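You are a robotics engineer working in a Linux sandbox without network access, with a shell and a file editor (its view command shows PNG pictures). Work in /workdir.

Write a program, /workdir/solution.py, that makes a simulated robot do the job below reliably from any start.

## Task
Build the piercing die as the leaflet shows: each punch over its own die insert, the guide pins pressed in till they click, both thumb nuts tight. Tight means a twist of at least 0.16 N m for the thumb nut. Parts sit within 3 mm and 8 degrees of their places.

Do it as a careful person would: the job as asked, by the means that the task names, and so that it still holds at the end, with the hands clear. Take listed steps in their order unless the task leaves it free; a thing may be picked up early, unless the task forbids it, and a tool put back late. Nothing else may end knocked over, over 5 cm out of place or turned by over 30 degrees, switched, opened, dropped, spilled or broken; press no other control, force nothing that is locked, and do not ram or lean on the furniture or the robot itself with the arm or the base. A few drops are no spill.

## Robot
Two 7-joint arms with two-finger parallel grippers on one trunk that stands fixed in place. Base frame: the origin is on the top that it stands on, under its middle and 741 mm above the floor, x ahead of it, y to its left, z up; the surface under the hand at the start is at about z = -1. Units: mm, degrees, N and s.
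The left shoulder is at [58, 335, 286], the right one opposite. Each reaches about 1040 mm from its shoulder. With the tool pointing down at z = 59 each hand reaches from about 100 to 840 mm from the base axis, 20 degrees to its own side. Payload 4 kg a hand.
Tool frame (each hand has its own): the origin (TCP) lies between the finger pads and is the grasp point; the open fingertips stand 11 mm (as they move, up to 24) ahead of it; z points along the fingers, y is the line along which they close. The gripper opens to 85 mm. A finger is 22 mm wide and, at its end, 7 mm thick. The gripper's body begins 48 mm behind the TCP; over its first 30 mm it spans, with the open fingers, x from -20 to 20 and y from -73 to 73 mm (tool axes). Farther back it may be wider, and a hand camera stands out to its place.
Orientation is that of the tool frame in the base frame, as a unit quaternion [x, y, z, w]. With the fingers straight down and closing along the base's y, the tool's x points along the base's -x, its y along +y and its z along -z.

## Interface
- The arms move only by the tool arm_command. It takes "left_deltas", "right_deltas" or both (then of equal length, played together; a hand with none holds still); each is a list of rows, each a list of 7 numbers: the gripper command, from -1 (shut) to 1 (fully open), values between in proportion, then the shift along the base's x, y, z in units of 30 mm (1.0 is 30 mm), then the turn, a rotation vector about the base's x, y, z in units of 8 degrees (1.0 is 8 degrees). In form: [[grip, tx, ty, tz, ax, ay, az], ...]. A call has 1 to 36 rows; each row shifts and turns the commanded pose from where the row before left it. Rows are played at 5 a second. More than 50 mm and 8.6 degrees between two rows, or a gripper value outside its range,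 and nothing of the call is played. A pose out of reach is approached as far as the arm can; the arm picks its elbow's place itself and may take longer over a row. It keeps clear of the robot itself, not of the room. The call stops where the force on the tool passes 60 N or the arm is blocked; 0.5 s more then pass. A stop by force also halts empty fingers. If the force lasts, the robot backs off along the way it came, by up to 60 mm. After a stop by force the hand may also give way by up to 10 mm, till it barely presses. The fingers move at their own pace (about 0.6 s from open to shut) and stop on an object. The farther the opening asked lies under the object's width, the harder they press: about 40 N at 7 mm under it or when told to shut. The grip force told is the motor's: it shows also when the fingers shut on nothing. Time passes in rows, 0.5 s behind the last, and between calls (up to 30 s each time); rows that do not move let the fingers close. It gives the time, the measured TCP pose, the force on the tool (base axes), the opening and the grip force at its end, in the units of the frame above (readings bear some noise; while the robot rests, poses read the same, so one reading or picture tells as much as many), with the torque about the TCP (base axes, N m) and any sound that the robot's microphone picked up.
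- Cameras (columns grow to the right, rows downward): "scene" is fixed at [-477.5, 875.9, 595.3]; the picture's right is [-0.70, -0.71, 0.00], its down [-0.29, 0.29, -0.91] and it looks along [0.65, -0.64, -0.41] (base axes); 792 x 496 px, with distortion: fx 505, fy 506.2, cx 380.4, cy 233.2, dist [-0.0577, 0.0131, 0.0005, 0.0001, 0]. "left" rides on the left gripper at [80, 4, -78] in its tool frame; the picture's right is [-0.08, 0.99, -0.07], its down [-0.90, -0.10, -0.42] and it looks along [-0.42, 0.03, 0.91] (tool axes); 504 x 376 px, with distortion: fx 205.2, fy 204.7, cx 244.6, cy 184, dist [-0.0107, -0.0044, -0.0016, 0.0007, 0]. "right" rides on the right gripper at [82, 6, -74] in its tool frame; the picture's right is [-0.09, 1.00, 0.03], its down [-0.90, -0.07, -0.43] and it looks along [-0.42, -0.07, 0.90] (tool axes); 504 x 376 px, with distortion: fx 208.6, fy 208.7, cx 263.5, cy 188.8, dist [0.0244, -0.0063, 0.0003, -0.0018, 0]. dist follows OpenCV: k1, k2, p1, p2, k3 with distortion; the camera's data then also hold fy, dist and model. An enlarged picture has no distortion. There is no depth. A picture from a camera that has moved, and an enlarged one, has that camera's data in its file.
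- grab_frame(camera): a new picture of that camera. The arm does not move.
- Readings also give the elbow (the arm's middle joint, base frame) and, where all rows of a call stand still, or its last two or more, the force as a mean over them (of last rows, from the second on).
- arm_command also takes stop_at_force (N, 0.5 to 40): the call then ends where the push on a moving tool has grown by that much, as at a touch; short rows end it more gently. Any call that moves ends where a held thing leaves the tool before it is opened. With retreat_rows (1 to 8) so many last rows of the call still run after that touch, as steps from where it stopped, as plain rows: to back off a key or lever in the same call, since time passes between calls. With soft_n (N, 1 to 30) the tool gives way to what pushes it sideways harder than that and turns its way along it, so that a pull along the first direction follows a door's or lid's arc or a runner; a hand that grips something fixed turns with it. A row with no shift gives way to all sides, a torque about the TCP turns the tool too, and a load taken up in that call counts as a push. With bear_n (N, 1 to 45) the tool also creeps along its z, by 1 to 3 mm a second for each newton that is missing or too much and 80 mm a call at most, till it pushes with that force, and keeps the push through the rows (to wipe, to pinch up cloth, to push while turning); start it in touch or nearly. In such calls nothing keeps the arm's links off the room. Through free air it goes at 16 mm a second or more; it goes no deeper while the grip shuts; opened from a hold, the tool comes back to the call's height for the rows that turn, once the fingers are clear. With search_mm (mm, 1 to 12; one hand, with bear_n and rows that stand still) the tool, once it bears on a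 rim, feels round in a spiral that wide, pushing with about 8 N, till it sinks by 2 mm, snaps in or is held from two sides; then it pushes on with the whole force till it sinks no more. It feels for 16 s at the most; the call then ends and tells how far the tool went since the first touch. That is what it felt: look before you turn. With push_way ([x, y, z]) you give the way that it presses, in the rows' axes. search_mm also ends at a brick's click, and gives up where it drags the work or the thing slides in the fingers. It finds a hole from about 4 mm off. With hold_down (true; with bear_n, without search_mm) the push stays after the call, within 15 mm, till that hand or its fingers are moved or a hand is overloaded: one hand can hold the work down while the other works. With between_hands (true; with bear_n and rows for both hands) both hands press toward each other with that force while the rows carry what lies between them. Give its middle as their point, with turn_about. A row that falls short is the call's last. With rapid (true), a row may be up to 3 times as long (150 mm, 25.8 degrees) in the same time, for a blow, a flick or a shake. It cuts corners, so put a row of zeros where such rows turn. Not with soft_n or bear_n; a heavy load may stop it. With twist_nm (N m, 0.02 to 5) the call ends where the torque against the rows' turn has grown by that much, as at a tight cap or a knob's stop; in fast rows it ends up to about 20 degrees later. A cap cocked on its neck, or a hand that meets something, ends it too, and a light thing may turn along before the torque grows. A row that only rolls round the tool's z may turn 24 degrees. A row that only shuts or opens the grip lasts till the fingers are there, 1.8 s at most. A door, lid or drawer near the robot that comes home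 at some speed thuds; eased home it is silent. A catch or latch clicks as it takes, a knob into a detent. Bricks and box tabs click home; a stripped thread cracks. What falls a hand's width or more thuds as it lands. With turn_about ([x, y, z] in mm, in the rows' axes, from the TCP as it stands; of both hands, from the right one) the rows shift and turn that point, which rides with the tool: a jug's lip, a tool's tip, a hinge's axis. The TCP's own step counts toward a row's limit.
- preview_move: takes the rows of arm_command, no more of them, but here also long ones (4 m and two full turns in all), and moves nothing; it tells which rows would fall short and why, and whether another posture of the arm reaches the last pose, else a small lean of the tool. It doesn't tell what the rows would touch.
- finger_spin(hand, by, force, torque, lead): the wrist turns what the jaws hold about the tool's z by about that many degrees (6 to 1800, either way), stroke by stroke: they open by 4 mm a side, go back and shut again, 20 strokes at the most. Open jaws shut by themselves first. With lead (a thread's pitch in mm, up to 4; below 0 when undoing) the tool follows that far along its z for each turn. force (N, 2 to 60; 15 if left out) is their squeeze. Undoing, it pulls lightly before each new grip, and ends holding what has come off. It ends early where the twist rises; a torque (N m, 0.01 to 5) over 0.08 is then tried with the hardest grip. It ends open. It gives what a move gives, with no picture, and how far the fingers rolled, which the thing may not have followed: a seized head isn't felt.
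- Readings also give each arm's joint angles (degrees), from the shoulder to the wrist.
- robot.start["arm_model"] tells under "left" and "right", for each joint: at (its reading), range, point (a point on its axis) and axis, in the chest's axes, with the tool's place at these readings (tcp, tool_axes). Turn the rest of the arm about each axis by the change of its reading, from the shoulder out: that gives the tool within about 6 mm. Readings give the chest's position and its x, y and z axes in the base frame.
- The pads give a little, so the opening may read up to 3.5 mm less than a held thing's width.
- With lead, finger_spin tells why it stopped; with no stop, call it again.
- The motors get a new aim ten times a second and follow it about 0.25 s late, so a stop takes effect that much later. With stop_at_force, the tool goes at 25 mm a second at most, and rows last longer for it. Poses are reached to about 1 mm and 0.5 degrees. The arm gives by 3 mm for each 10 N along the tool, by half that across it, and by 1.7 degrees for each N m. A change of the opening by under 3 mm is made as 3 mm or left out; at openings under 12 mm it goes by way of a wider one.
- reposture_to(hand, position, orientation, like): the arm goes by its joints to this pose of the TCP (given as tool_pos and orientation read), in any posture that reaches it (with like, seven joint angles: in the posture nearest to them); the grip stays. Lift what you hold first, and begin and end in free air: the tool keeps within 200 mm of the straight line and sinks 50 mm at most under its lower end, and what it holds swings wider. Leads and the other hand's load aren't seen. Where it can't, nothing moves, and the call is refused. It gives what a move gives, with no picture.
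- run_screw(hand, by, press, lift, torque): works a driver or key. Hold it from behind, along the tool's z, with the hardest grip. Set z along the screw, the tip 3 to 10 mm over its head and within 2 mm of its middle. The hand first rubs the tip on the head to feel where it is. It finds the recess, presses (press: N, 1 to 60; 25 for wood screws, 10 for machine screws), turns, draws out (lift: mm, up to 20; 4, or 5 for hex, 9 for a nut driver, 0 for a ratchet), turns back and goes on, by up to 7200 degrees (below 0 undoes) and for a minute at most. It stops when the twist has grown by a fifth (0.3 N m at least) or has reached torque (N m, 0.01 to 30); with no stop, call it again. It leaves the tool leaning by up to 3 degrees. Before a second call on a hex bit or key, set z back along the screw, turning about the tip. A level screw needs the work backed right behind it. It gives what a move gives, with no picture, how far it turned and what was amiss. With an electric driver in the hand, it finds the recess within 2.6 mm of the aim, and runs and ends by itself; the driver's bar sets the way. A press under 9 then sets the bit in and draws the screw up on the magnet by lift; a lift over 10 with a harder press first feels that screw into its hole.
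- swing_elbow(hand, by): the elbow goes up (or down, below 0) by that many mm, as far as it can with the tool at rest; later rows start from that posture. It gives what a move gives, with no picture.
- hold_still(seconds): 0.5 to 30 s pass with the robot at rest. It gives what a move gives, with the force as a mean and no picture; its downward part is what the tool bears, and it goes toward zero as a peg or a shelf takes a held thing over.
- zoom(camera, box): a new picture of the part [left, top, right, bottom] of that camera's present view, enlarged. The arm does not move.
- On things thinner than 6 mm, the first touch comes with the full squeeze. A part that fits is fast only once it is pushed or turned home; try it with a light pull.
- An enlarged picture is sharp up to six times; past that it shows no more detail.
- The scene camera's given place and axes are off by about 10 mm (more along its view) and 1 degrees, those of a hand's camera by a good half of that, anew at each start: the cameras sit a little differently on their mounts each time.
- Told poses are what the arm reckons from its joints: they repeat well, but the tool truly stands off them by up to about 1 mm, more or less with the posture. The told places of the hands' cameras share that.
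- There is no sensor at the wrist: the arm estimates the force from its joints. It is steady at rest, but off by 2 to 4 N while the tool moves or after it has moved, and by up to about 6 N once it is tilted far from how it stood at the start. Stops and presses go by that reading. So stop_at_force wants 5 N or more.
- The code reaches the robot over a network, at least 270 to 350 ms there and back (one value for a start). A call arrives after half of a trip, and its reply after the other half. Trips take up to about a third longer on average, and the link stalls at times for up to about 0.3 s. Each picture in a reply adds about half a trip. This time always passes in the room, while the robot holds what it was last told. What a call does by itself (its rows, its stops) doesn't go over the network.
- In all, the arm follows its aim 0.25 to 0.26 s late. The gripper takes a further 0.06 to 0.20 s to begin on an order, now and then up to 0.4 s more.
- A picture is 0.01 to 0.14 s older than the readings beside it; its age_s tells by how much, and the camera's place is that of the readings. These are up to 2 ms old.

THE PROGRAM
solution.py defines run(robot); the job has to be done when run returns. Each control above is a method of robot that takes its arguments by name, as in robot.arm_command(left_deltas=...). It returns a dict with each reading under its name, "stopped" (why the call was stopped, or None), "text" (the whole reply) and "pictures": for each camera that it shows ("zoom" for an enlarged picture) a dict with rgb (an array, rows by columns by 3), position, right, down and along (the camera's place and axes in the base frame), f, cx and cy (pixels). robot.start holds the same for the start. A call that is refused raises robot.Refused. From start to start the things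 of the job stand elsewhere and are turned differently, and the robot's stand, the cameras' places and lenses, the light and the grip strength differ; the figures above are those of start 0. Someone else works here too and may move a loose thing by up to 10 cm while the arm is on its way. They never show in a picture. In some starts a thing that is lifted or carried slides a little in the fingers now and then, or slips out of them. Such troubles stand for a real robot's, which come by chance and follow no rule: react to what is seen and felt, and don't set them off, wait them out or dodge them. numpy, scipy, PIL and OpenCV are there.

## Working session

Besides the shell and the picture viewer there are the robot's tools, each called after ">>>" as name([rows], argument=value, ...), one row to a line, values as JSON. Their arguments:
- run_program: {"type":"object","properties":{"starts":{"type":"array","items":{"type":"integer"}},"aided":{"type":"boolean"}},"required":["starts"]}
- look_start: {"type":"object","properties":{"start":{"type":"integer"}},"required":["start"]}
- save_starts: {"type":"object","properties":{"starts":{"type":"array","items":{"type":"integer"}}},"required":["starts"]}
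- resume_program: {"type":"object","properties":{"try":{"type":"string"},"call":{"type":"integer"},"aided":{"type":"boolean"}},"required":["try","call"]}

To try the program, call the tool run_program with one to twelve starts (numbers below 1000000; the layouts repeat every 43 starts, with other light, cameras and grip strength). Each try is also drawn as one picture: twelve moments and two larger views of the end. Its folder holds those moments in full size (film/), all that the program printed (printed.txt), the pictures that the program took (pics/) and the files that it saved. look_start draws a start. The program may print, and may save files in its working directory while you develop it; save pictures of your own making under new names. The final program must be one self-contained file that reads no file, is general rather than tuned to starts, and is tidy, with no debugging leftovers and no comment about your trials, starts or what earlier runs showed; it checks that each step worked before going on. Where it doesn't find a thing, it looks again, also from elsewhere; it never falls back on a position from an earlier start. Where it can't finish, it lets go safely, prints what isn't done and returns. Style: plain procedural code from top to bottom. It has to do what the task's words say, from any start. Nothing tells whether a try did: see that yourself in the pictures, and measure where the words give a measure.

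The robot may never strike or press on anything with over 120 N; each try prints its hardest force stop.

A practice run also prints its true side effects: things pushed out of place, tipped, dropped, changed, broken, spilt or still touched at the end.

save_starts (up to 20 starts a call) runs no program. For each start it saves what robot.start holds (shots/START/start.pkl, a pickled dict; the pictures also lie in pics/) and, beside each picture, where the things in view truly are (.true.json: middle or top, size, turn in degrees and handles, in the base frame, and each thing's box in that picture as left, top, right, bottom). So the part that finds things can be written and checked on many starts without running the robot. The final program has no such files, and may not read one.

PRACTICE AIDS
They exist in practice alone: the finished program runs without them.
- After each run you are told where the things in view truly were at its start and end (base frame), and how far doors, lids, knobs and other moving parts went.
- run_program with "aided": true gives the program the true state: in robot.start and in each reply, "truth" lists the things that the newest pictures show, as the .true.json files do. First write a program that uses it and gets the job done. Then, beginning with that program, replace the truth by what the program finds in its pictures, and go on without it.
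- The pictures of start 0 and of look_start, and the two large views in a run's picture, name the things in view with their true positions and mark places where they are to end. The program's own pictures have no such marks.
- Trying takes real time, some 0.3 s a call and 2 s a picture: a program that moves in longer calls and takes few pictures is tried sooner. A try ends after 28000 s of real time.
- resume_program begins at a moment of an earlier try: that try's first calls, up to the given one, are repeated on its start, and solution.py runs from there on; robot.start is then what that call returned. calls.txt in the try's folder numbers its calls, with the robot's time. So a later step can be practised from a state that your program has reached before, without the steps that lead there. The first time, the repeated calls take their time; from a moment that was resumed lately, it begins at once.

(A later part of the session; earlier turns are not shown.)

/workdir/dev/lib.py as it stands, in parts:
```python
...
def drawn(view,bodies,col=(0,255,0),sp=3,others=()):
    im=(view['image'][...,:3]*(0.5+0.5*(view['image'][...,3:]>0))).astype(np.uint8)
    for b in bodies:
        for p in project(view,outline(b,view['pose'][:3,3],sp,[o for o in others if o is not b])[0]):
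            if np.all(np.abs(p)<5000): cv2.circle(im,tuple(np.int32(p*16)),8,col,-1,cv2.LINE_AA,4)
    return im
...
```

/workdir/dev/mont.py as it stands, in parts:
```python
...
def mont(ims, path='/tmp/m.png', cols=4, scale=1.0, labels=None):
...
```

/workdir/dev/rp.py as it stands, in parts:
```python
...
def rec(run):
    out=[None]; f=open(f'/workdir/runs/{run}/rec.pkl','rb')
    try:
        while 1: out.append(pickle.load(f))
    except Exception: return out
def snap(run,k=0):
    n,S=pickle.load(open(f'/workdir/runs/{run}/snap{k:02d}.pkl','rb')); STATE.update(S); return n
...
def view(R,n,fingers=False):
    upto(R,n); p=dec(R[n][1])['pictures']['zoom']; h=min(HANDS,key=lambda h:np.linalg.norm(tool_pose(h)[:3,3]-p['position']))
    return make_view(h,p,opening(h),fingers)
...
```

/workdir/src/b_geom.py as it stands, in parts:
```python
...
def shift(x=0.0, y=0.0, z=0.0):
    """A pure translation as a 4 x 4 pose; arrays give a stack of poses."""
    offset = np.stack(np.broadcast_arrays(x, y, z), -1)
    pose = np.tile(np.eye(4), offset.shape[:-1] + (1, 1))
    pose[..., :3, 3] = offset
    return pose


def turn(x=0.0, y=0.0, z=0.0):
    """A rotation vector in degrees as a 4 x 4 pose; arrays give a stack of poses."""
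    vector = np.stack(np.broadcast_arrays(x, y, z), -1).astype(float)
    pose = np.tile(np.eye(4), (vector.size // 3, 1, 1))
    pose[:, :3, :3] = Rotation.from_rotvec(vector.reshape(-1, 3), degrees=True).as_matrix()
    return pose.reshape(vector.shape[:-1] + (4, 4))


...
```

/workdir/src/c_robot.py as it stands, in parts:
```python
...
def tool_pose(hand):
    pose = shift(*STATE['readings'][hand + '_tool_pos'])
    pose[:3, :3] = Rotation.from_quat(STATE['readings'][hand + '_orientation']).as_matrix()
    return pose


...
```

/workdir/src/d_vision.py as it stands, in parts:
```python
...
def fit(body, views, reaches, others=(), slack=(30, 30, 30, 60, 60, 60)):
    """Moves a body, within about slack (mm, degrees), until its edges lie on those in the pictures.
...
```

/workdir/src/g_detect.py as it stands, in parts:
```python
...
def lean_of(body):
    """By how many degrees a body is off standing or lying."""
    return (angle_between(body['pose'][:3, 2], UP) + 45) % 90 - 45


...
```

```bash
cd /workdir && cat dev/hooks.py dev/lg.sh dev/rp.py dev/lib.py dev/ed.py dev/mk.sh; ls runs/007_start1
```

```text
# ======== DEV HOOKS (not in the final program)
import pickle as _pk, time as _tm, traceback as _tb, sys as _sys, os as _os, resource as _rs
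np.set_printoptions(precision=1,suppress=True,linewidth=200)
_D=dict(depth=0,n=0,log=None,rec=None,truth=None)
def _L(*a):
    _D['log'].write('%4d %6.1f %s%s\n'%(_D['n'],STATE.get('readings',{}).get('t',0),' '*_D['depth'],' '.join(map(str,a)))); _D['log'].flush()
def _pose(T):
    return '[%.1f %.1f %.1f t%.1f h%.1f]'%(*T[:3,3],angle_between(T[:3,2],UP),heading_of(T))
def _s(x):
    if isinstance(x,dict):
        if 'kind' in x: return '<%s %s m%.2f/%d>'%(x['kind'],_pose(x['pose']),x.get('match',0),x.get('length',0))
        if 'grip' in x: return '<plan %s c%.1f w%.0f gap%d grip%s target%s>'%(x['hand'],x['cost'],x['width'],x['gap'],_pose(np.linalg.inv(x['grip'])),_pose(x['target']))
        return 'v%s'%x.get('n','') if 'image' in x else '{}'
    if isinstance(x,np.ndarray): return _pose(x) if x.shape==(4,4) else str(x) if x.size<7 else 'arr'
    if isinstance(x,(list,tuple)): return '('+' '.join(_s(e) for e in x[:4])+')'
    if isinstance(x,float): return '%.1f'%x
    return 'fn' if callable(x) else str(x)
def _wrap(name,post=None,enter=False):
    f=globals().get(name)
    if f is None: return
    def g(*a,**k):
        head=name+' '+' '.join(_s(x) for x in a); t=_tm.process_time()
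        if name in('do_step',) and _D['rec']:
            _pk.dump((_D['n'],{k:v for k,v in STATE.items() if k!='robot'}|{'readings':{k:v for k,v in STATE['readings'].items() if k!='pictures'}}),open('snap%02d.pkl'%len(STATE['built']),'wb'))
        if enter: _L('>',head)
        _D['depth']+=1
        try: r=f(*a,**k)
        finally: _D['depth']-=1
        t=_tm.process_time()-t
        _L('< '+name if enter else head,'->',_s(r),post(*a) if post else '','cpu%.0f'%t if t>1 else ''); return r
    globals()[name]=g
for _n in 'explore do_step fit_part pick_up set_aside seek line_up lower press_pin screw_on put_down finish push_home dislodge'.split(): _wrap(_n,enter=True)
for _n in 'travel seen_in_place find_fixture access_to_spot'.split(): _wrap(_n)
_wrap('calibrate',lambda h:(step_between(STATE['cameras'][h]['told'],STATE['cameras'][h]['mount']),round(STATE['cameras'][h]['scale'],4),_s(STATE['shoe'])))
_wrap('adjust_camera',lambda h,v,s,*a:[round(float(b['match']),2) for b in s])
_wrap('recheck',lambda p,*a:_s(p)); _wrap('check_grip',lambda *a:_s(STATE['held'])); _wrap('locate_shoe',lambda *a:_s(STATE['shoe']))
_wrap('find_parts',lambda *a:'missing %s\n'%missing_kinds()+'\n'.join('      '+_s(b) for b in STATE['loose']))
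_call=call
def call(control,**a):
    try: r=_call(control,**a)
    except STATE['robot'].Refused as e:
        _L('REFUSED',control,e)
        if _D['rec']: _pk.dump((control,None),_D['rec'])
        _D['n']+=1; raise
    _D['n']+=1
    if r.get('truth'): _D['truth']=r['truth']
    if _D['rec']:
        q=dict(r); q['pictures']={c:dict(p,rgb=cv2.imencode('.png',p['rgb'],[cv2.IMWRITE_PNG_COMPRESSION,1])[1]) for c,p in (r.get('pictures') or {}).items()}; _pk.dump((control,q),_D['rec']); _D['rec'].flush()
    ex=[l[:150] for l in r['text'].split('\n') if not l.startswith(('left_','right_','chest','t:','stops so')) and 'joints allow' not in l] if control!='zoom' else []
    opt={k:v for k,v in a.items() if k in('stop_at_force','bear_n','search_mm','by','torque','twist_nm','soft_n')}
    h=a.get('hand') or ('left' if 'left_deltas' in a else 'right')
    if ex or opt: _L(' .',control[:3],opt,r[h+'_tool_pos'],'F',r[h+'_ft_force'],'M',r[h+'_ft_torque'][2],'w',r[h+'_gripper_width'],*ex)
    return r
_zoomed=zoomed
def zoomed(*a,**k): return dict(_zoomed(*a,**k),n=_D['n'])
_run=run
def run(robot):
    _D.update(log=open('log.txt','w'),rec=open('rec.pkl','wb')); _pk.dump(dict(robot.start),open('start.pkl','wb'))
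    try: _run(robot)
    except Exception: _L(_tb.format_exc()); print(_tb.format_exc()[-300:])
    finally: _L('END cpu',round(_tm.process_time()),'MB',_rs.getrusage(0).ru_maxrss//1024,'built',len(STATE['built']))
#!/bin/bash
# lg.sh run_start from to
awk -v a=${2:-0} -v b=${3:-99999} '$1+0>=a && $1+0<=b && $1 ~ /^[0-9]/' /workdir/runs/$1/log.txt | sed -E 's/np.float64//g; s/array//g; s/stopped in row [0-9]+ \((left|right) hand\): //; s/the force on the tool changed by as much.*/TOUCH/; s/; the commanded pose.*//; s/the (left|right) tool went since the first touch/went/; s/stop_at_force/saf/' | grep -v "travel .* True" | cut -c1-${W:-210}
exec(open('/workdir/dev/lib.py').read())
def rec(run):
    out=[None]; f=open(f'/workdir/runs/{run}/rec.pkl','rb')
    try:
        while 1: out.append(pickle.load(f))
    except Exception: return out
def snap(run,k=0):
    n,S=pickle.load(open(f'/workdir/runs/{run}/snap{k:02d}.pkl','rb')); STATE.update(S); return n
def dec(r): return dict(r,pictures={c:dict(p,rgb=cv2.imdecode(p['rgb'],1)) for c,p in r['pictures'].items()})
def upto(R,n):
    for c,r in R[1:n+1]:
        if r: STATE['readings'].update(r)
def view(R,n,fingers=False):
    upto(R,n); p=dec(R[n][1])['pictures']['zoom']; h=min(HANDS,key=lambda h:np.linalg.norm(tool_pose(h)[:3,3]-p['position']))
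    return make_view(h,p,opening(h),fingers)
class Replay:
    class Refused(Exception): pass
    def __init__(s,R,n,end=10**9): s.R=R; s.n=n; s.end=end
    def __getattr__(s,name):
        def f(**a):
            s.n+=1
            if s.n>=len(s.R) or s.n>s.end or s.R[s.n][0]!=name: raise StopIteration((s.n,name))
            if s.R[s.n][1] is None: raise s.Refused()
            return dec(s.R[s.n][1])
        return f
import glob,pickle,time,sys,os
for _f in sorted(glob.glob('/workdir/src/*.py')): exec(compile(open(_f).read(),_f,'exec'))
from mont import mont
np.set_printoptions(precision=2,suppress=True,linewidth=170)
cv2.setNumThreads(1)
S5=[0, 1, 2, 3, 7, 9, 11, 12, 14, 15, 18, 19]
CAL=pickle.load(open('/workdir/dev/cal3.pkl','rb'))
C5=pickle.load(open('/workdir/dev/c5.pkl','rb'))
def st_tool(s,h):
    T=shift(*s[h+'_tool_pos']); T[:3,:3]=Rotation.from_quat(s[h+'_orientation']).as_matrix(); return T
def load5(s,cal=True):
    L=pickle.load(open(f'/workdir/runs/005_start{s}/log.pkl','rb')); STATE['cameras']={}
    for h in HANDS:
        e=[e for e in L if e['tag']==h+' grip 8'][0]
        told=np.linalg.inv(st_tool(e['state'],h))@camera_pose(e['pic']); c=CAL[s,h][0][6:]*cal
        STATE['cameras'][h]=dict(told=told,mount=told@shift(*c[:3])@turn(*-c[3:6]),scale=1+c[6]/100)
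    if cal: STATE['cameras']={h:dict(C5[s,h]) for h in HANDS}
    STATE['table']=CAL[s,'left'][1][2]-22
    return L
def ev(e): return make_view(e['hand'],e['pic'],e['state'][e['hand']+'_gripper_width'])
def survey5(s):
    L=load5(s)
    return [stitch([ev(e) for e in L if e['tag']==f'{h} survey {k}']) for h in HANDS for k in range(6)]
def drawn(view,bodies,col=(0,255,0),sp=3,others=()):
    im=(view['image'][...,:3]*(0.5+0.5*(view['image'][...,3:]>0))).astype(np.uint8)
    for b in bodies:
        for p in project(view,outline(b,view['pose'][:3,3],sp,[o for o in others if o is not b])[0]):
            if np.all(np.abs(p)<5000): cv2.circle(im,tuple(np.int32(p*16)),8,col,-1,cv2.LINE_AA,4)
    return im
def crop(view,im,X,r=40,sc=3):
    u=project(view,X); return cv2.resize(cv2.getRectSubPix(im,(2*r,2*r),(float(u[0]),float(u[1]))),None,fx=sc,fy=sc,interpolation=cv2.INTER_CUBIC)
def yaw_of(T): return np.degrees(np.arctan2(T[1,0],T[0,0]))
import re
def sub(p,a,b,n=1):
    p='/workdir/src/'+p; s=open(p).read(); assert a in s,(p,a); open(p,'w').write(s.replace(a,b) if n==0 else s.replace(a,b,n))
def fn(p,name,new):
    """replace a top-level function"""
    p='/workdir/src/'+p; s=open(p).read(); m=re.search(r'^def '+name+r'\(.*?(?=^\S|\Z)(?<!\A)',s,re.S|re.M)
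    a=s.index('def '+name+'('); m=re.search(r'\n\n\n(?=\S)|\n*\Z',s[a:]); open(p,'w').write(s[:a]+new.strip('\n')+s[a+m.start():])
#!/bin/bash
cd /workdir; cat src/*.py > solution.py; [ "$1" = final ] || cat dev/hooks.py $@ >> solution.py; python -m pyflakes solution.py 2>/dev/null; python -c "import ast;ast.parse(open('/workdir/solution.py').read())"; wc -l solution.py
calls.txt
film
film.png
log.txt
pics
printed.txt
rec.pkl
snap00.pkl
snap01.pkl
solution.py
start.pkl
```

```bash
cd /workdir && grep -n "do_step" runs/007_start1/log.txt | head -3; W=190 dev/lg.sh 007_start1 150 290 | head -90
```

```text
95: 145  189.8 > do_step (small insert (-39 0 -1) 0)
350: 332  541.6 < do_step -> None  cpu6
351: 332  541.6 > do_step (square insert (0 0 -1) 0)
 150  230.1     . arm {} [177.5, 268.6, 54.0] F [0.5, -1.6, 0.9] M -0.15 w 33.7 head pan, tilt: [-10.7, 60.7]
 151  231.3     . arm {} [176.8, 267.7, 53.2] F [0.1, -1.0, 0.6] M -0.1 w 33.7 head pan, tilt: [-10.7, 60.7]
 152  232.5     . arm {} [177.0, 268.9, 54.1] F [0.0, -1.7, 0.1] M -0.16 w 33.7 head pan, tilt: [-10.7, 60.7]
 153  233.8     . arm {} [177.0, 269.0, 53.9] F [0.2, -1.8, 0.1] M -0.15 w 33.7 head pan, tilt: [-10.7, 60.7]
 154  235.0     . arm {} [176.7, 268.1, 52.6] F [0.5, -1.5, 0.3] M -0.07 w 33.7 head pan, tilt: [-10.7, 60.7]
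 155  237.0     . arm {'saf': 8} [177.9, 268.7, 32.4] F [-0.4, -2.2, 1.0] M -0.26 w 33.7 head pan, tilt: [-10.7, 60.7]
 156  237.0    recheck <small insert [172.5 268.5 5.0 t0.0 h-0.3] m0.86/156> (v149 v156) -> True <small insert [172.5 268.3 5.0 t0.0 h-0.2] m0.83/300> 
 157  238.7     . arm {} [176.5, 267.5, 30.6] F [-0.3, -1.5, -0.3] M -0.12 w 33.7 head pan, tilt: [-10.7, 60.7]
 158  239.9     . arm {} [177.4, 269.3, 32.1] F [-0.6, -1.9, -0.2] M -0.23 w 33.7 head pan, tilt: [-10.7, 60.7]
 159  241.1     . arm {} [177.1, 268.2, 32.2] F [-0.3, -1.7, 0.5] M -0.26 w 33.7 head pan, tilt: [-10.7, 60.7]
 160  242.7     . arm {} [177.1, 268.2, 32.0] F [-0.2, -1.6, 0.5] M -0.25 w 21.6 head pan, tilt: [-10.7, 60.7]
 161  244.1     . arm {} [176.8, 268.0, 74.9] F [-1.2, -2.1, -1.0] M -0.21 w 21.6 head pan, tilt: [-10.7, 60.7]
 161  244.1   < pick_up -> <plan right c8.3 w22 gap12 grip[1.1 -0.0 27.0 t168.0 h-0.0] target[281.8 -133.1 17.9 t0.0 h53.5]>  
 161  244.1   > line_up right [-39.0 0.0 2.0 t0.0 h-45.0] 9.0
 162  245.5      . arm {} [176.7, 267.3, 173.1] F [-1.0, -1.5, -0.2] M -0.22 w 21.6 head pan, tilt: [-10.7, 60.7]
 163  250.5      . rep {} [285.1, -129.3, 173.8] F [-0.2, -0.6, 0.6] M -0.14 w 21.6 head pan, tilt: [-10.7, 60.7]
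 164  252.3      . arm {} [283.8, -129.7, 79.0] F [0.4, -1.3, -0.7] M -0.17 w 21.6 head pan, tilt: [-10.7, 60.7]
 165  252.3    check_grip right -> True <small insert [-0.6 -0.3 28.7 t169.3 h-0.0] m0.89/129> 
 166  252.3    locate_shoe (v166) (<small insert [279.7 -134.8 51.1 t1.2 h53.6] m0.89/129>) -> True <shoe [275.7 -94.1 16.6 t0.0 h98.6] m0.76/1068> 
 167  254.3      . arm {} [285.4, -128.2, 62.2] F [-0.7, -2.2, 0.1] M -0.08 w 21.6 head pan, tilt: [-10.7, 60.7]
 168  254.3    check_grip right -> True <small insert [-0.4 -0.3 28.7 t169.3 h-0.0] m0.86/127> 
 169  254.3    locate_shoe (v169) (<small insert [281.8 -132.7 34.1 t0.2 h53.5] m0.86/127>) -> True <shoe [275.3 -94.3 16.6 t0.0 h98.6] m0.76/974> 
 170  256.5     . arm {} [285.3, -128.2, 59.4] F [-0.8, -2.1, 0.5] M -0.06 w 21.6 head pan, tilt: [-10.7, 60.7]
 171  257.7     . arm {} [284.5, -128.0, 59.3] F [-0.4, -2.1, -0.1] M -0.17 w 21.6 head pan, tilt: [-10.7, 60.7]
 172  258.9     . arm {} [284.0, -128.8, 60.3] F [-0.4, -1.7, -0.7] M -0.19 w 21.6 head pan, tilt: [-10.7, 60.7]
 173  260.1     . arm {} [285.5, -128.8, 59.7] F [-1.2, -1.8, -1.2] M -0.17 w 21.6 head pan, tilt: [-10.7, 60.7]
 174  261.3     . arm {} [285.0, -128.6, 59.5] F [-0.8, -1.9, -0.4] M -0.27 w 21.6 head pan, tilt: [-10.7, 60.7]
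 174  261.3   < line_up -> True  
 174  261.3   > lower right [-39.0 0.0 2.0 t0.0 h-45.0] 9.0
 175  263.2     . arm {'saf': 9} [284.9, -128.7, 54.2] F [-1.4, -1.4, 0.8] M -0.27 w 21.6 head pan, tilt: [-10.7, 60.7] TOUCH
 176  267.6     . arm {'bear_n': 12, 'search_mm': 2.5} [282.9, -129.8, 46.4] F [0.1, -1.2, 0.2] M -0.14 w 21.6 went: [-2.0, -1.3, -7.7] head pan, tilt: [-10.7, 60.7] it sank and bears again,
 176  267.6   < lower -> True  
 177  269.0    . arm {} [282.9, -129.8, 46.3] F [-0.5, -1.3, 0.0] M -0.12 w 29.6 head pan, tilt: [-10.7, 60.7]
 178  270.4    . arm {} [282.7, -130.0, 89.1] F [0.3, -2.3, -1.0] M -0.2 w 29.6 head pan, tilt: [-10.7, 60.7]
 179  270.4    locate_shoe (v179) () -> True <shoe [275.4 -94.3 16.4 t0.0 h98.6] m0.69/1181> 
 180  270.4   seen_in_place right (small insert (-39 0 -1) 0) -> <small insert [-39.0 0.0 4.2 t1.3 h-0.0] m0.85/133>  
 180  270.4  < fit_part -> False  
 180  270.4  > fit_part <small insert [281.2 -132.8 20.6 t1.3 h98.6] m0.85/133> (small insert (-39 0 -1) 0) fn
 180  270.4   > pick_up <small insert [281.2 -132.8 20.6 t1.3 h98.6] m0.85/133> fn
 181  273.2       . arm {} [282.9, -130.2, 174.3] F [-0.2, -1.5, -0.6] M -0.23 w 29.6 head pan, tilt: [-10.7, 60.7]
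 182  278.8       . rep {} [235.1, -633.1, 329.8] F [0.9, -1.3, -0.1] M -0.12 w 29.6 head pan, tilt: [-10.7, 60.7]
 183  285.0      . rep {} [280.1, -132.6, 173.4] F [0.6, 1.2, 1.4] M -0.29 w 24.5 head pan, tilt: [-10.7, 60.7]
 184  286.6      . arm {} [280.7, -131.9, 89.9] F [-1.4, 1.6, 1.1] M -0.36 w 24.5 head pan, tilt: [-10.7, 60.7]
 185  288.2     . arm {} [281.5, -133.1, 90.1] F [-0.9, 1.7, 1.5] M -0.3 w 52.4 head pan, tilt: [-10.7, 60.7]
 186  288.2    recheck <small insert [281.2 -132.8 20.6 t1.3 h98.6] m0.85/133> (v186) -> True <small insert [282.4 -133.4 20.1 t0.0 h98.6] m0.92/133> 
 187  290.4     . arm {} [281.8, -132.8, 70.1] F [-1.6, 1.2, -0.9] M -0.13 w 34.3 head pan, tilt: [-10.7, 60.7]
 188  291.6     . arm {} [282.5, -134.0, 68.4] F [-1.3, -0.9, -1.5] M -0.05 w 34.3 head pan, tilt: [-10.7, 60.7]
 189  292.8     . arm {} [282.2, -133.6, 69.0] F [-1.1, 0.9, -0.7] M -0.07 w 34.3 head pan, tilt: [-10.7, 60.7]
 190  294.0     . arm {} [282.7, -132.6, 69.1] F [-0.2, 2.1, 0.1] M -0.17 w 34.3 head pan, tilt: [-10.7, 60.7]
 191  295.2     . arm {} [282.6, -133.6, 69.0] F [-1.4, 1.1, 0.5] M -0.22 w 34.3 head pan, tilt: [-10.7, 60.7]
 192  297.2     . arm {'saf': 8} [281.9, -133.2, 47.7] F [0.3, 0.6, 0.2] M 0.01 w 34.0 head pan, tilt: [-10.7, 60.7]
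 193  297.2    recheck <small insert [282.4 -133.4 20.1 t0.0 h-66.4] m0.92/133> (v186 v193) -> True <small insert [282.5 -133.3 20.2 t0.0 h-66.1] m0.91/267> 
 194  298.9     . arm {} [282.9, -133.6, 47.0] F [0.1, 0.9, 0.4] M -0.05 w 34.3 head pan, tilt: [-10.7, 60.7]
 195  300.1     . arm {} [282.6, -133.7, 47.6] F [0.9, 1.5, 0.3] M -0.1 w 34.3 head pan, tilt: [-10.7, 60.7]
 196  301.3     . arm {} [282.5, -133.6, 46.9] F [0.7, 1.4, -0.3] M -0.18 w 34.3 head pan, tilt: [-10.7, 60.7]
 197  303.5     . arm {} [282.6, -132.8, 46.7] F [1.1, -0.3, -0.5] M -0.28 w 21.9 head pan, tilt: [-10.7, 60.7]
 198  305.7     . arm {} [282.0, -133.3, 88.9] F [0.2, -0.1, -0.3] M -0.11 w 21.9 head pan, tilt: [-10.7, 60.7]
 198  305.7   < pick_up -> <plan left c3.9 w22 gap12 grip[0.0 -0.0 27.1 t180.0 h-0.0] target[281.3 -132.9 15.4 t0.0 h-66.5]>  
 198  305.7   > line_up left [-39.0 -0.0 -1.0 t0.0 h-165.1] 12.0
 199  306.7      . arm {} [281.8, -132.5, 78.8] F [-0.6, 0.1, -1.5] M -0.01 w 21.9 head pan, tilt: [-10.7, 60.7]
 200  306.7    check_grip left -> True <small insert [-2.6 0.0 28.8 t178.9 h0.0] m0.79/120> 
 201  306.7    locate_shoe (v201) (<small insert [280.7 -130.2 50.0 t1.2 h-66.4] m0.79/120>) -> True <shoe [277.2 -94.5 16.0 t0.0 h98.4] m0.72/1075> 
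 202  308.7      . arm {} [283.1, -134.9, 62.2] F [-0.2, -0.9, -0.8] M -0.31 w 21.9 head pan, tilt: [-10.7, 60.7]
 203  308.7    check_grip left -> True <small insert [-2.9 0.3 28.8 t178.9 h0.0] m0.80/121> 
 204  308.7    locate_shoe (v204) (<small insert [282.1 -132.9 33.3 t0.4 h-66.4] m0.80/121>) -> True <shoe [277.0 -94.3 16.3 t0.0 h98.4] m0.73/966> 
 205  311.0     . arm {} [283.7, -135.0, 60.1] F [-0.6, -1.2, -0.8] M -0.14 w 21.9 head pan, tilt: [-10.7, 60.7]
 206  312.2     . arm {} [283.7, -135.0, 60.0] F [-0.5, -1.7, -0.8] M -0.12 w 21.9 head pan, tilt: [-10.7, 60.7]
 207  313.4     . arm {} [284.7, -134.9, 60.8] F [0.1, 0.3, -0.8] M -0.25 w 21.9 head pan, tilt: [-10.7, 60.7]
 208  314.6     . arm {} [283.7, -135.0, 59.5] F [-2.6, 0.9, -0.3] M -0.31 w 21.9 head pan, tilt: [-10.7, 60.7]
 209  315.8     . arm {} [283.8, -134.7, 60.8] F [-1.4, 0.4, -0.2] M -0.25 w 21.9 head pan, tilt: [-10.7, 60.7]
 209  315.8   < line_up -> True  
 209  315.8   > lower left [-39.0 -0.0 -1.0 t0.0 h-165.1] 12.0
 210  317.9     . arm {'saf': 9} [284.2, -135.0, 54.3] F [0.8, -0.5, 1.7] M -0.15 w 21.6 head pan, tilt: [-10.7, 60.7] TOUCH
 211  323.0     . arm {'bear_n': 12, 'search_mm': 2.5} [282.6, -132.0, 46.8] F [-0.5, 2.9, 1.0] M 0.1 w 21.6 went: [-1.5, 3.2, -7.7] head pan, tilt: [-10.7, 60.7] it sank and bears again, or
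 212  324.2     . arm {'saf': 9} [282.6, -132.0, 46.8] F [-1.4, 4.9, 6.6] M 0.0 w 21.6 head pan, tilt: [-10.7, 60.7]
 213  341.3     . arm {'bear_n': 12, 'search_mm': 2.5} [282.8, -131.6, 42.6] F [-1.7, -6.6, 9.6] M -0.24 w 21.6 went: [0.0, 0.4, -4.0] head pan, tilt: [-10.7, 60.7]
 213  341.3   < lower -> True  
 214  343.1    . arm {} [282.7, -131.6, 42.6] F [2.2, -0.2, 1.4] M -0.12 w 29.6 head pan, tilt: [-10.7, 60.7]
 215  344.5    . arm {} [285.0, -125.4, 78.7] F [-0.3, 1.7, 0.8] M -0.39 w 29.6 head pan, tilt: [-10.7, 60.7]
 216  344.5    locate_shoe (v216) () -> True <shoe [277.1 -94.3 15.6 t0.0 h98.3] m0.62/1275> 
 217  344.5   seen_in_place left (small insert (-39 0 -1) 0) -> <small insert [-39.0 -0.0 1.0 t1.1 h0.0] m0.89/129>  
 217  344.5  < fit_part -> False  
 217  344.5  > fit_part <small insert [282.7 -132.9 16.6 t1.1 h98.3] m0.89/129> (small insert (-39 0 -1) 0) fn
 217  344.5   > pick_up <small insert [282.7 -132.9 16.6 t1.1 h98.3] m0.89/129> fn
 218  346.6      . arm {} [283.2, -132.4, 85.6] F [-1.1, -0.2, -0.8] M -0.2 w 29.6 head pan, tilt: [-10.7, 60.7]
 219  348.2     . arm {} [283.1, -132.8, 85.8] F [-0.3, 0.3, -1.0] M -0.2 w 52.4 head pan, tilt: [-10.7, 60.7]
 220  348.2    recheck <small insert [282.7 -132.9 16.6 t1.1 h98.3] m0.89/129> (v220) -> True <small insert [282.7 -133.0 16.4 t3.5 h98.4] m0.96/127> 
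 221  350.4     . arm {} [282.7, -131.1, 65.1] F [0.2, 1.2, 1.0] M -0.3 w 34.3 head pan, tilt: [-10.7, 60.7]
 222  352.4     . arm {'saf': 8} [283.0, -130.8, 43.7] F [-1.3, -0.4, 1.3] M -0.14 w 34.3 head pan, tilt: [-10.7, 60.7]
 223  352.4    recheck <small insert [282.7 -133.0 16.4 t3.5 h-71.4] m0.96/127> (v220 v223) -> True <small insert [282.9 -133.0 16.8 t3.8 h-71.5] m0.96/255> 
```

View /workdir/start0/pics/000_scene.png

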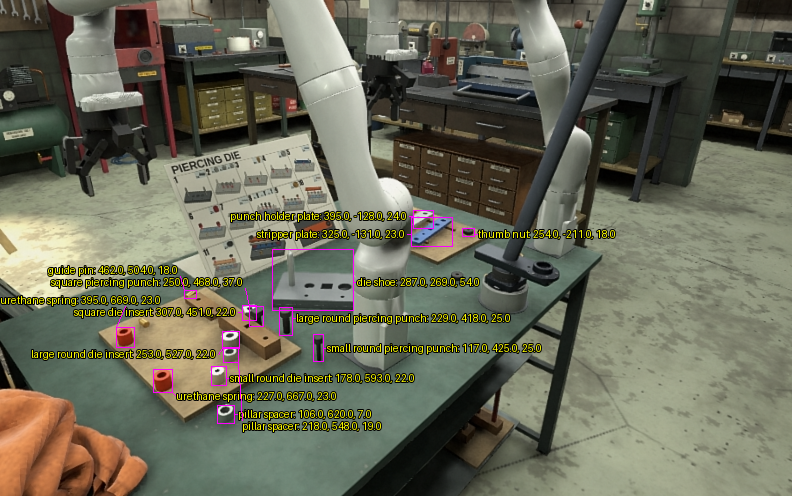

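```bash
cd /workdir && sed -n 160,178p runs/007_start1/calls.txt | cut -c1-250; cd dev; cat > /tmp/a.py <<'E'
exec(open('/workdir/dev/rp.py').read())
R=rec('007_start1'); snap('007_start1')
print(R[176][1]['text']); print(R[176][1].keys())
ims=[]
for n,pose in ((168,None),(203,None),(193,None),(180,None)):
    v=view(R,n); ims.append(v['image'][...,:3].copy())
mont(ims,2)
E
python /tmp/a.py; cat mont.py
```

```text
160 242.7 s arm_command
161 244.1 s arm_command
162 245.5 s arm_command
163 250.5 s reposture_to
164 252.3 s arm_command
165 252.6 s zoom
166 253.1 s zoom
167 254.3 s arm_command
168 254.6 s zoom
169 255.1 s zoom
170 256.5 s arm_command
171 257.7 s arm_command
172 258.9 s arm_command
173 260.1 s arm_command
174 261.3 s arm_command
175 263.2 s arm_command
176 267.6 s arm_command
177 269.0 s arm_command
178 270.4 s arm_command
import numpy as np, cv2
from PIL import Image
def mont(ims, path='/tmp/m.png', cols=4, scale=1.0, labels=None):
    ims=[np.ascontiguousarray(i) if i.ndim==3 else np.dstack([i]*3) for i in ims]
    if scale!=1: ims=[cv2.resize(i,None,fx=scale,fy=scale,interpolation=cv2.INTER_AREA if scale<1 else cv2.INTER_CUBIC) for i in ims]
    h=max(i.shape[0] for i in ims); w=max(i.shape[1] for i in ims)
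    cols=min(cols,len(ims)); rows=(len(ims)+cols-1)//cols
    W=np.zeros((rows*h,cols*w,3),np.uint8)
    for k,i in enumerate(ims):
        i=i.copy()
        if labels: cv2.putText(i,str(labels[k]),(3,13),0,0.45,(255,255,0),1,cv2.LINE_AA)
        W[k//cols*h:k//cols*h+i.shape[0],k%cols*w:k%cols*w+i.shape[1]]=i
    Image.fromarray(W).save(path)Traceback (most recent call last):
  File "/tmp/a.py", line 1, in <module>
    exec(open('/workdir/dev/rp.py').read())
    ~~~~^^^^^^^^^^^^^^^^^^^^^^^^^^^^^^^^^^^
  File "<string>", line 1, in <module>
  File "<string>", line 3, in <module>
ModuleNotFoundError: No module named 'mont'
```

```bash
cd /workdir/dev; sed -i 's/^from mont import mont/sys.path.insert(0,"\/workdir\/dev"); from mont import mont/' lib.py; sed -i 's/mont(ims,2)/mont(ims,cols=2)/' /tmp/a.py; python /tmp/a.py
```

```text
t: 267.6
left_tool_pos: [235.1, 633.1, 330.1]
left_orientation: [0.867, 0.499, 0.0, 0.0]
left_ft_force: [0.0, 0.2, 0.8]
left_mean force: [0.13, 0.26, 0.9]
left_ft_torque: [0.11, -0.07, -0.23]
left_gripper_width: 24.5
left_gripper_force: 0.0
left_joint angles: [-53.4, 5.6, 7.7, 96.4, -0.8, 78.1, 1.4]
left_elbow: [81.0, 367.0, 704.9]
right_tool_pos: [282.9, -129.8, 46.4]
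right_orientation: [0.889, 0.449, -0.084, 0.041]
right_ft_force: [0.1, -1.2, 0.2]
right_mean force: [-1.13, -1.65, 6.71]
right_ft_torque: [0.15, -0.12, -0.14]
right_gripper_width: 21.6
right_gripper_force: 33.9
right_joint angles: [43.3, 33.1, -0.2, 123.2, 3.2, 34.3, 7.4]
right_elbow: [231.0, -176.8, 638.2]
right joints allow a turn about the tool's z of: [260.0, -240.0]
the right tool went since the first touch: [-2.0, -1.3, -7.7]
chest position: [-0.0, 0.0, 285.7]
chest axes: [[1.0, 0.0, 0.0], [0.0, 1.0, 0.0], [0.0, 0.0, 1.0]]
head pan, tilt: [-10.7, 60.7]
stopped in row 2 (right hand): it sank and bears again, or is held from two sides; the commanded pose is now the measured one
dict_keys(['stopped', 'text', 't', 'left_tool_pos', 'left_orientation', 'left_ft_force', 'left_mean force', 'left_ft_torque', 'left_gripper_width', 'left_gripper_force', 'left_joint angles', 'left_elbow', 'right_tool_pos', 'right_orientation', 'right_ft_force', 'right_mean force', 'right_ft_torque', 'right_gripper_width', 'right_gripper_force', 'right_joint angles', 'right_elbow', "right joints allow a turn about the tool's z of", 'the right tool went since the first touch', 'chest position', 'chest axes', 'head pan, tilt', 'stopped in row 2 (right hand)', 'truth', 'pictures'])
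```

View /tmp/m.png

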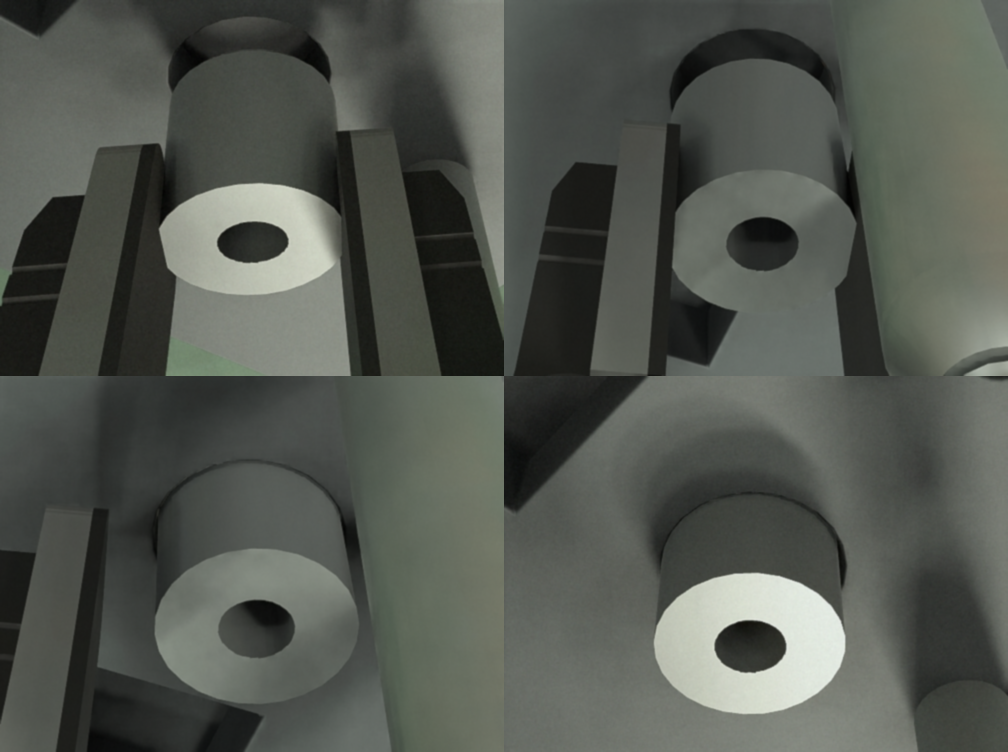

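```bash
cd /workdir/dev; cat > /tmp/a.py <<'E'
exec(open('/workdir/dev/rp.py').read())
R=rec('007_start1'); snap('007_start1')
ims=[]
v=view(R,193); b=dict(kind='small insert',pose=shift(282.5,-133.3,20.2))
f=fit(b,[v],(1,.6,.4,.4,.4)); print(f['pose'][:3,3],lean_of(f),f['match'])
print([t for t in R[193][1]['truth'] if 'small round die' in str(t)])
ims+= [drawn(v,[b],sp=1),drawn(v,[f],sp=1)]
v=view(R,203); T=tool_pose('left'); b=dict(kind='small insert',pose=T@shift(0,0,26.5)@turn(x=180))
f=fit(b,[v],(2,1,.6,.4,.4,.4)); print((np.linalg.inv(T)@f['pose'])[:3,3],lean_of(f),f['match'],f['pose'][:3,3],b['pose'][:3,3])
print([t for t in R[203][1]['truth'] if 'small round die' in str(t)])
ims+= [drawn(v,[b],sp=1),drawn(v,[f],sp=1)]
mont(ims,cols=2,scale=1.3)
E
python /tmp/a.py
```

```text
[ 282.45 -132.61   19.82] 1.5662322315662323 0.799181475189488
[{'name': 'small round die insert', 'centre': [281.0, -132.0, 20.0], 'size': [22.0, 22.0, 22.0], 'yaw': 84.0, 'tilt': 2, 'foot_top_z': [8.0, 31.0]}]
[-2.4   0.27 28.16] 0.793071370743931 0.8518840432785604 [ 282.29 -133.34   33.99] [ 283.47 -135.4    35.71]
[{'name': 'small round die insert', 'centre': [282.0, -135.0, 35.0], 'size': [22.0, 22.0, 22.0], 'yaw': 84.0, 'tilt': 2, 'foot_top_z': [24.0, 47.0]}]
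```

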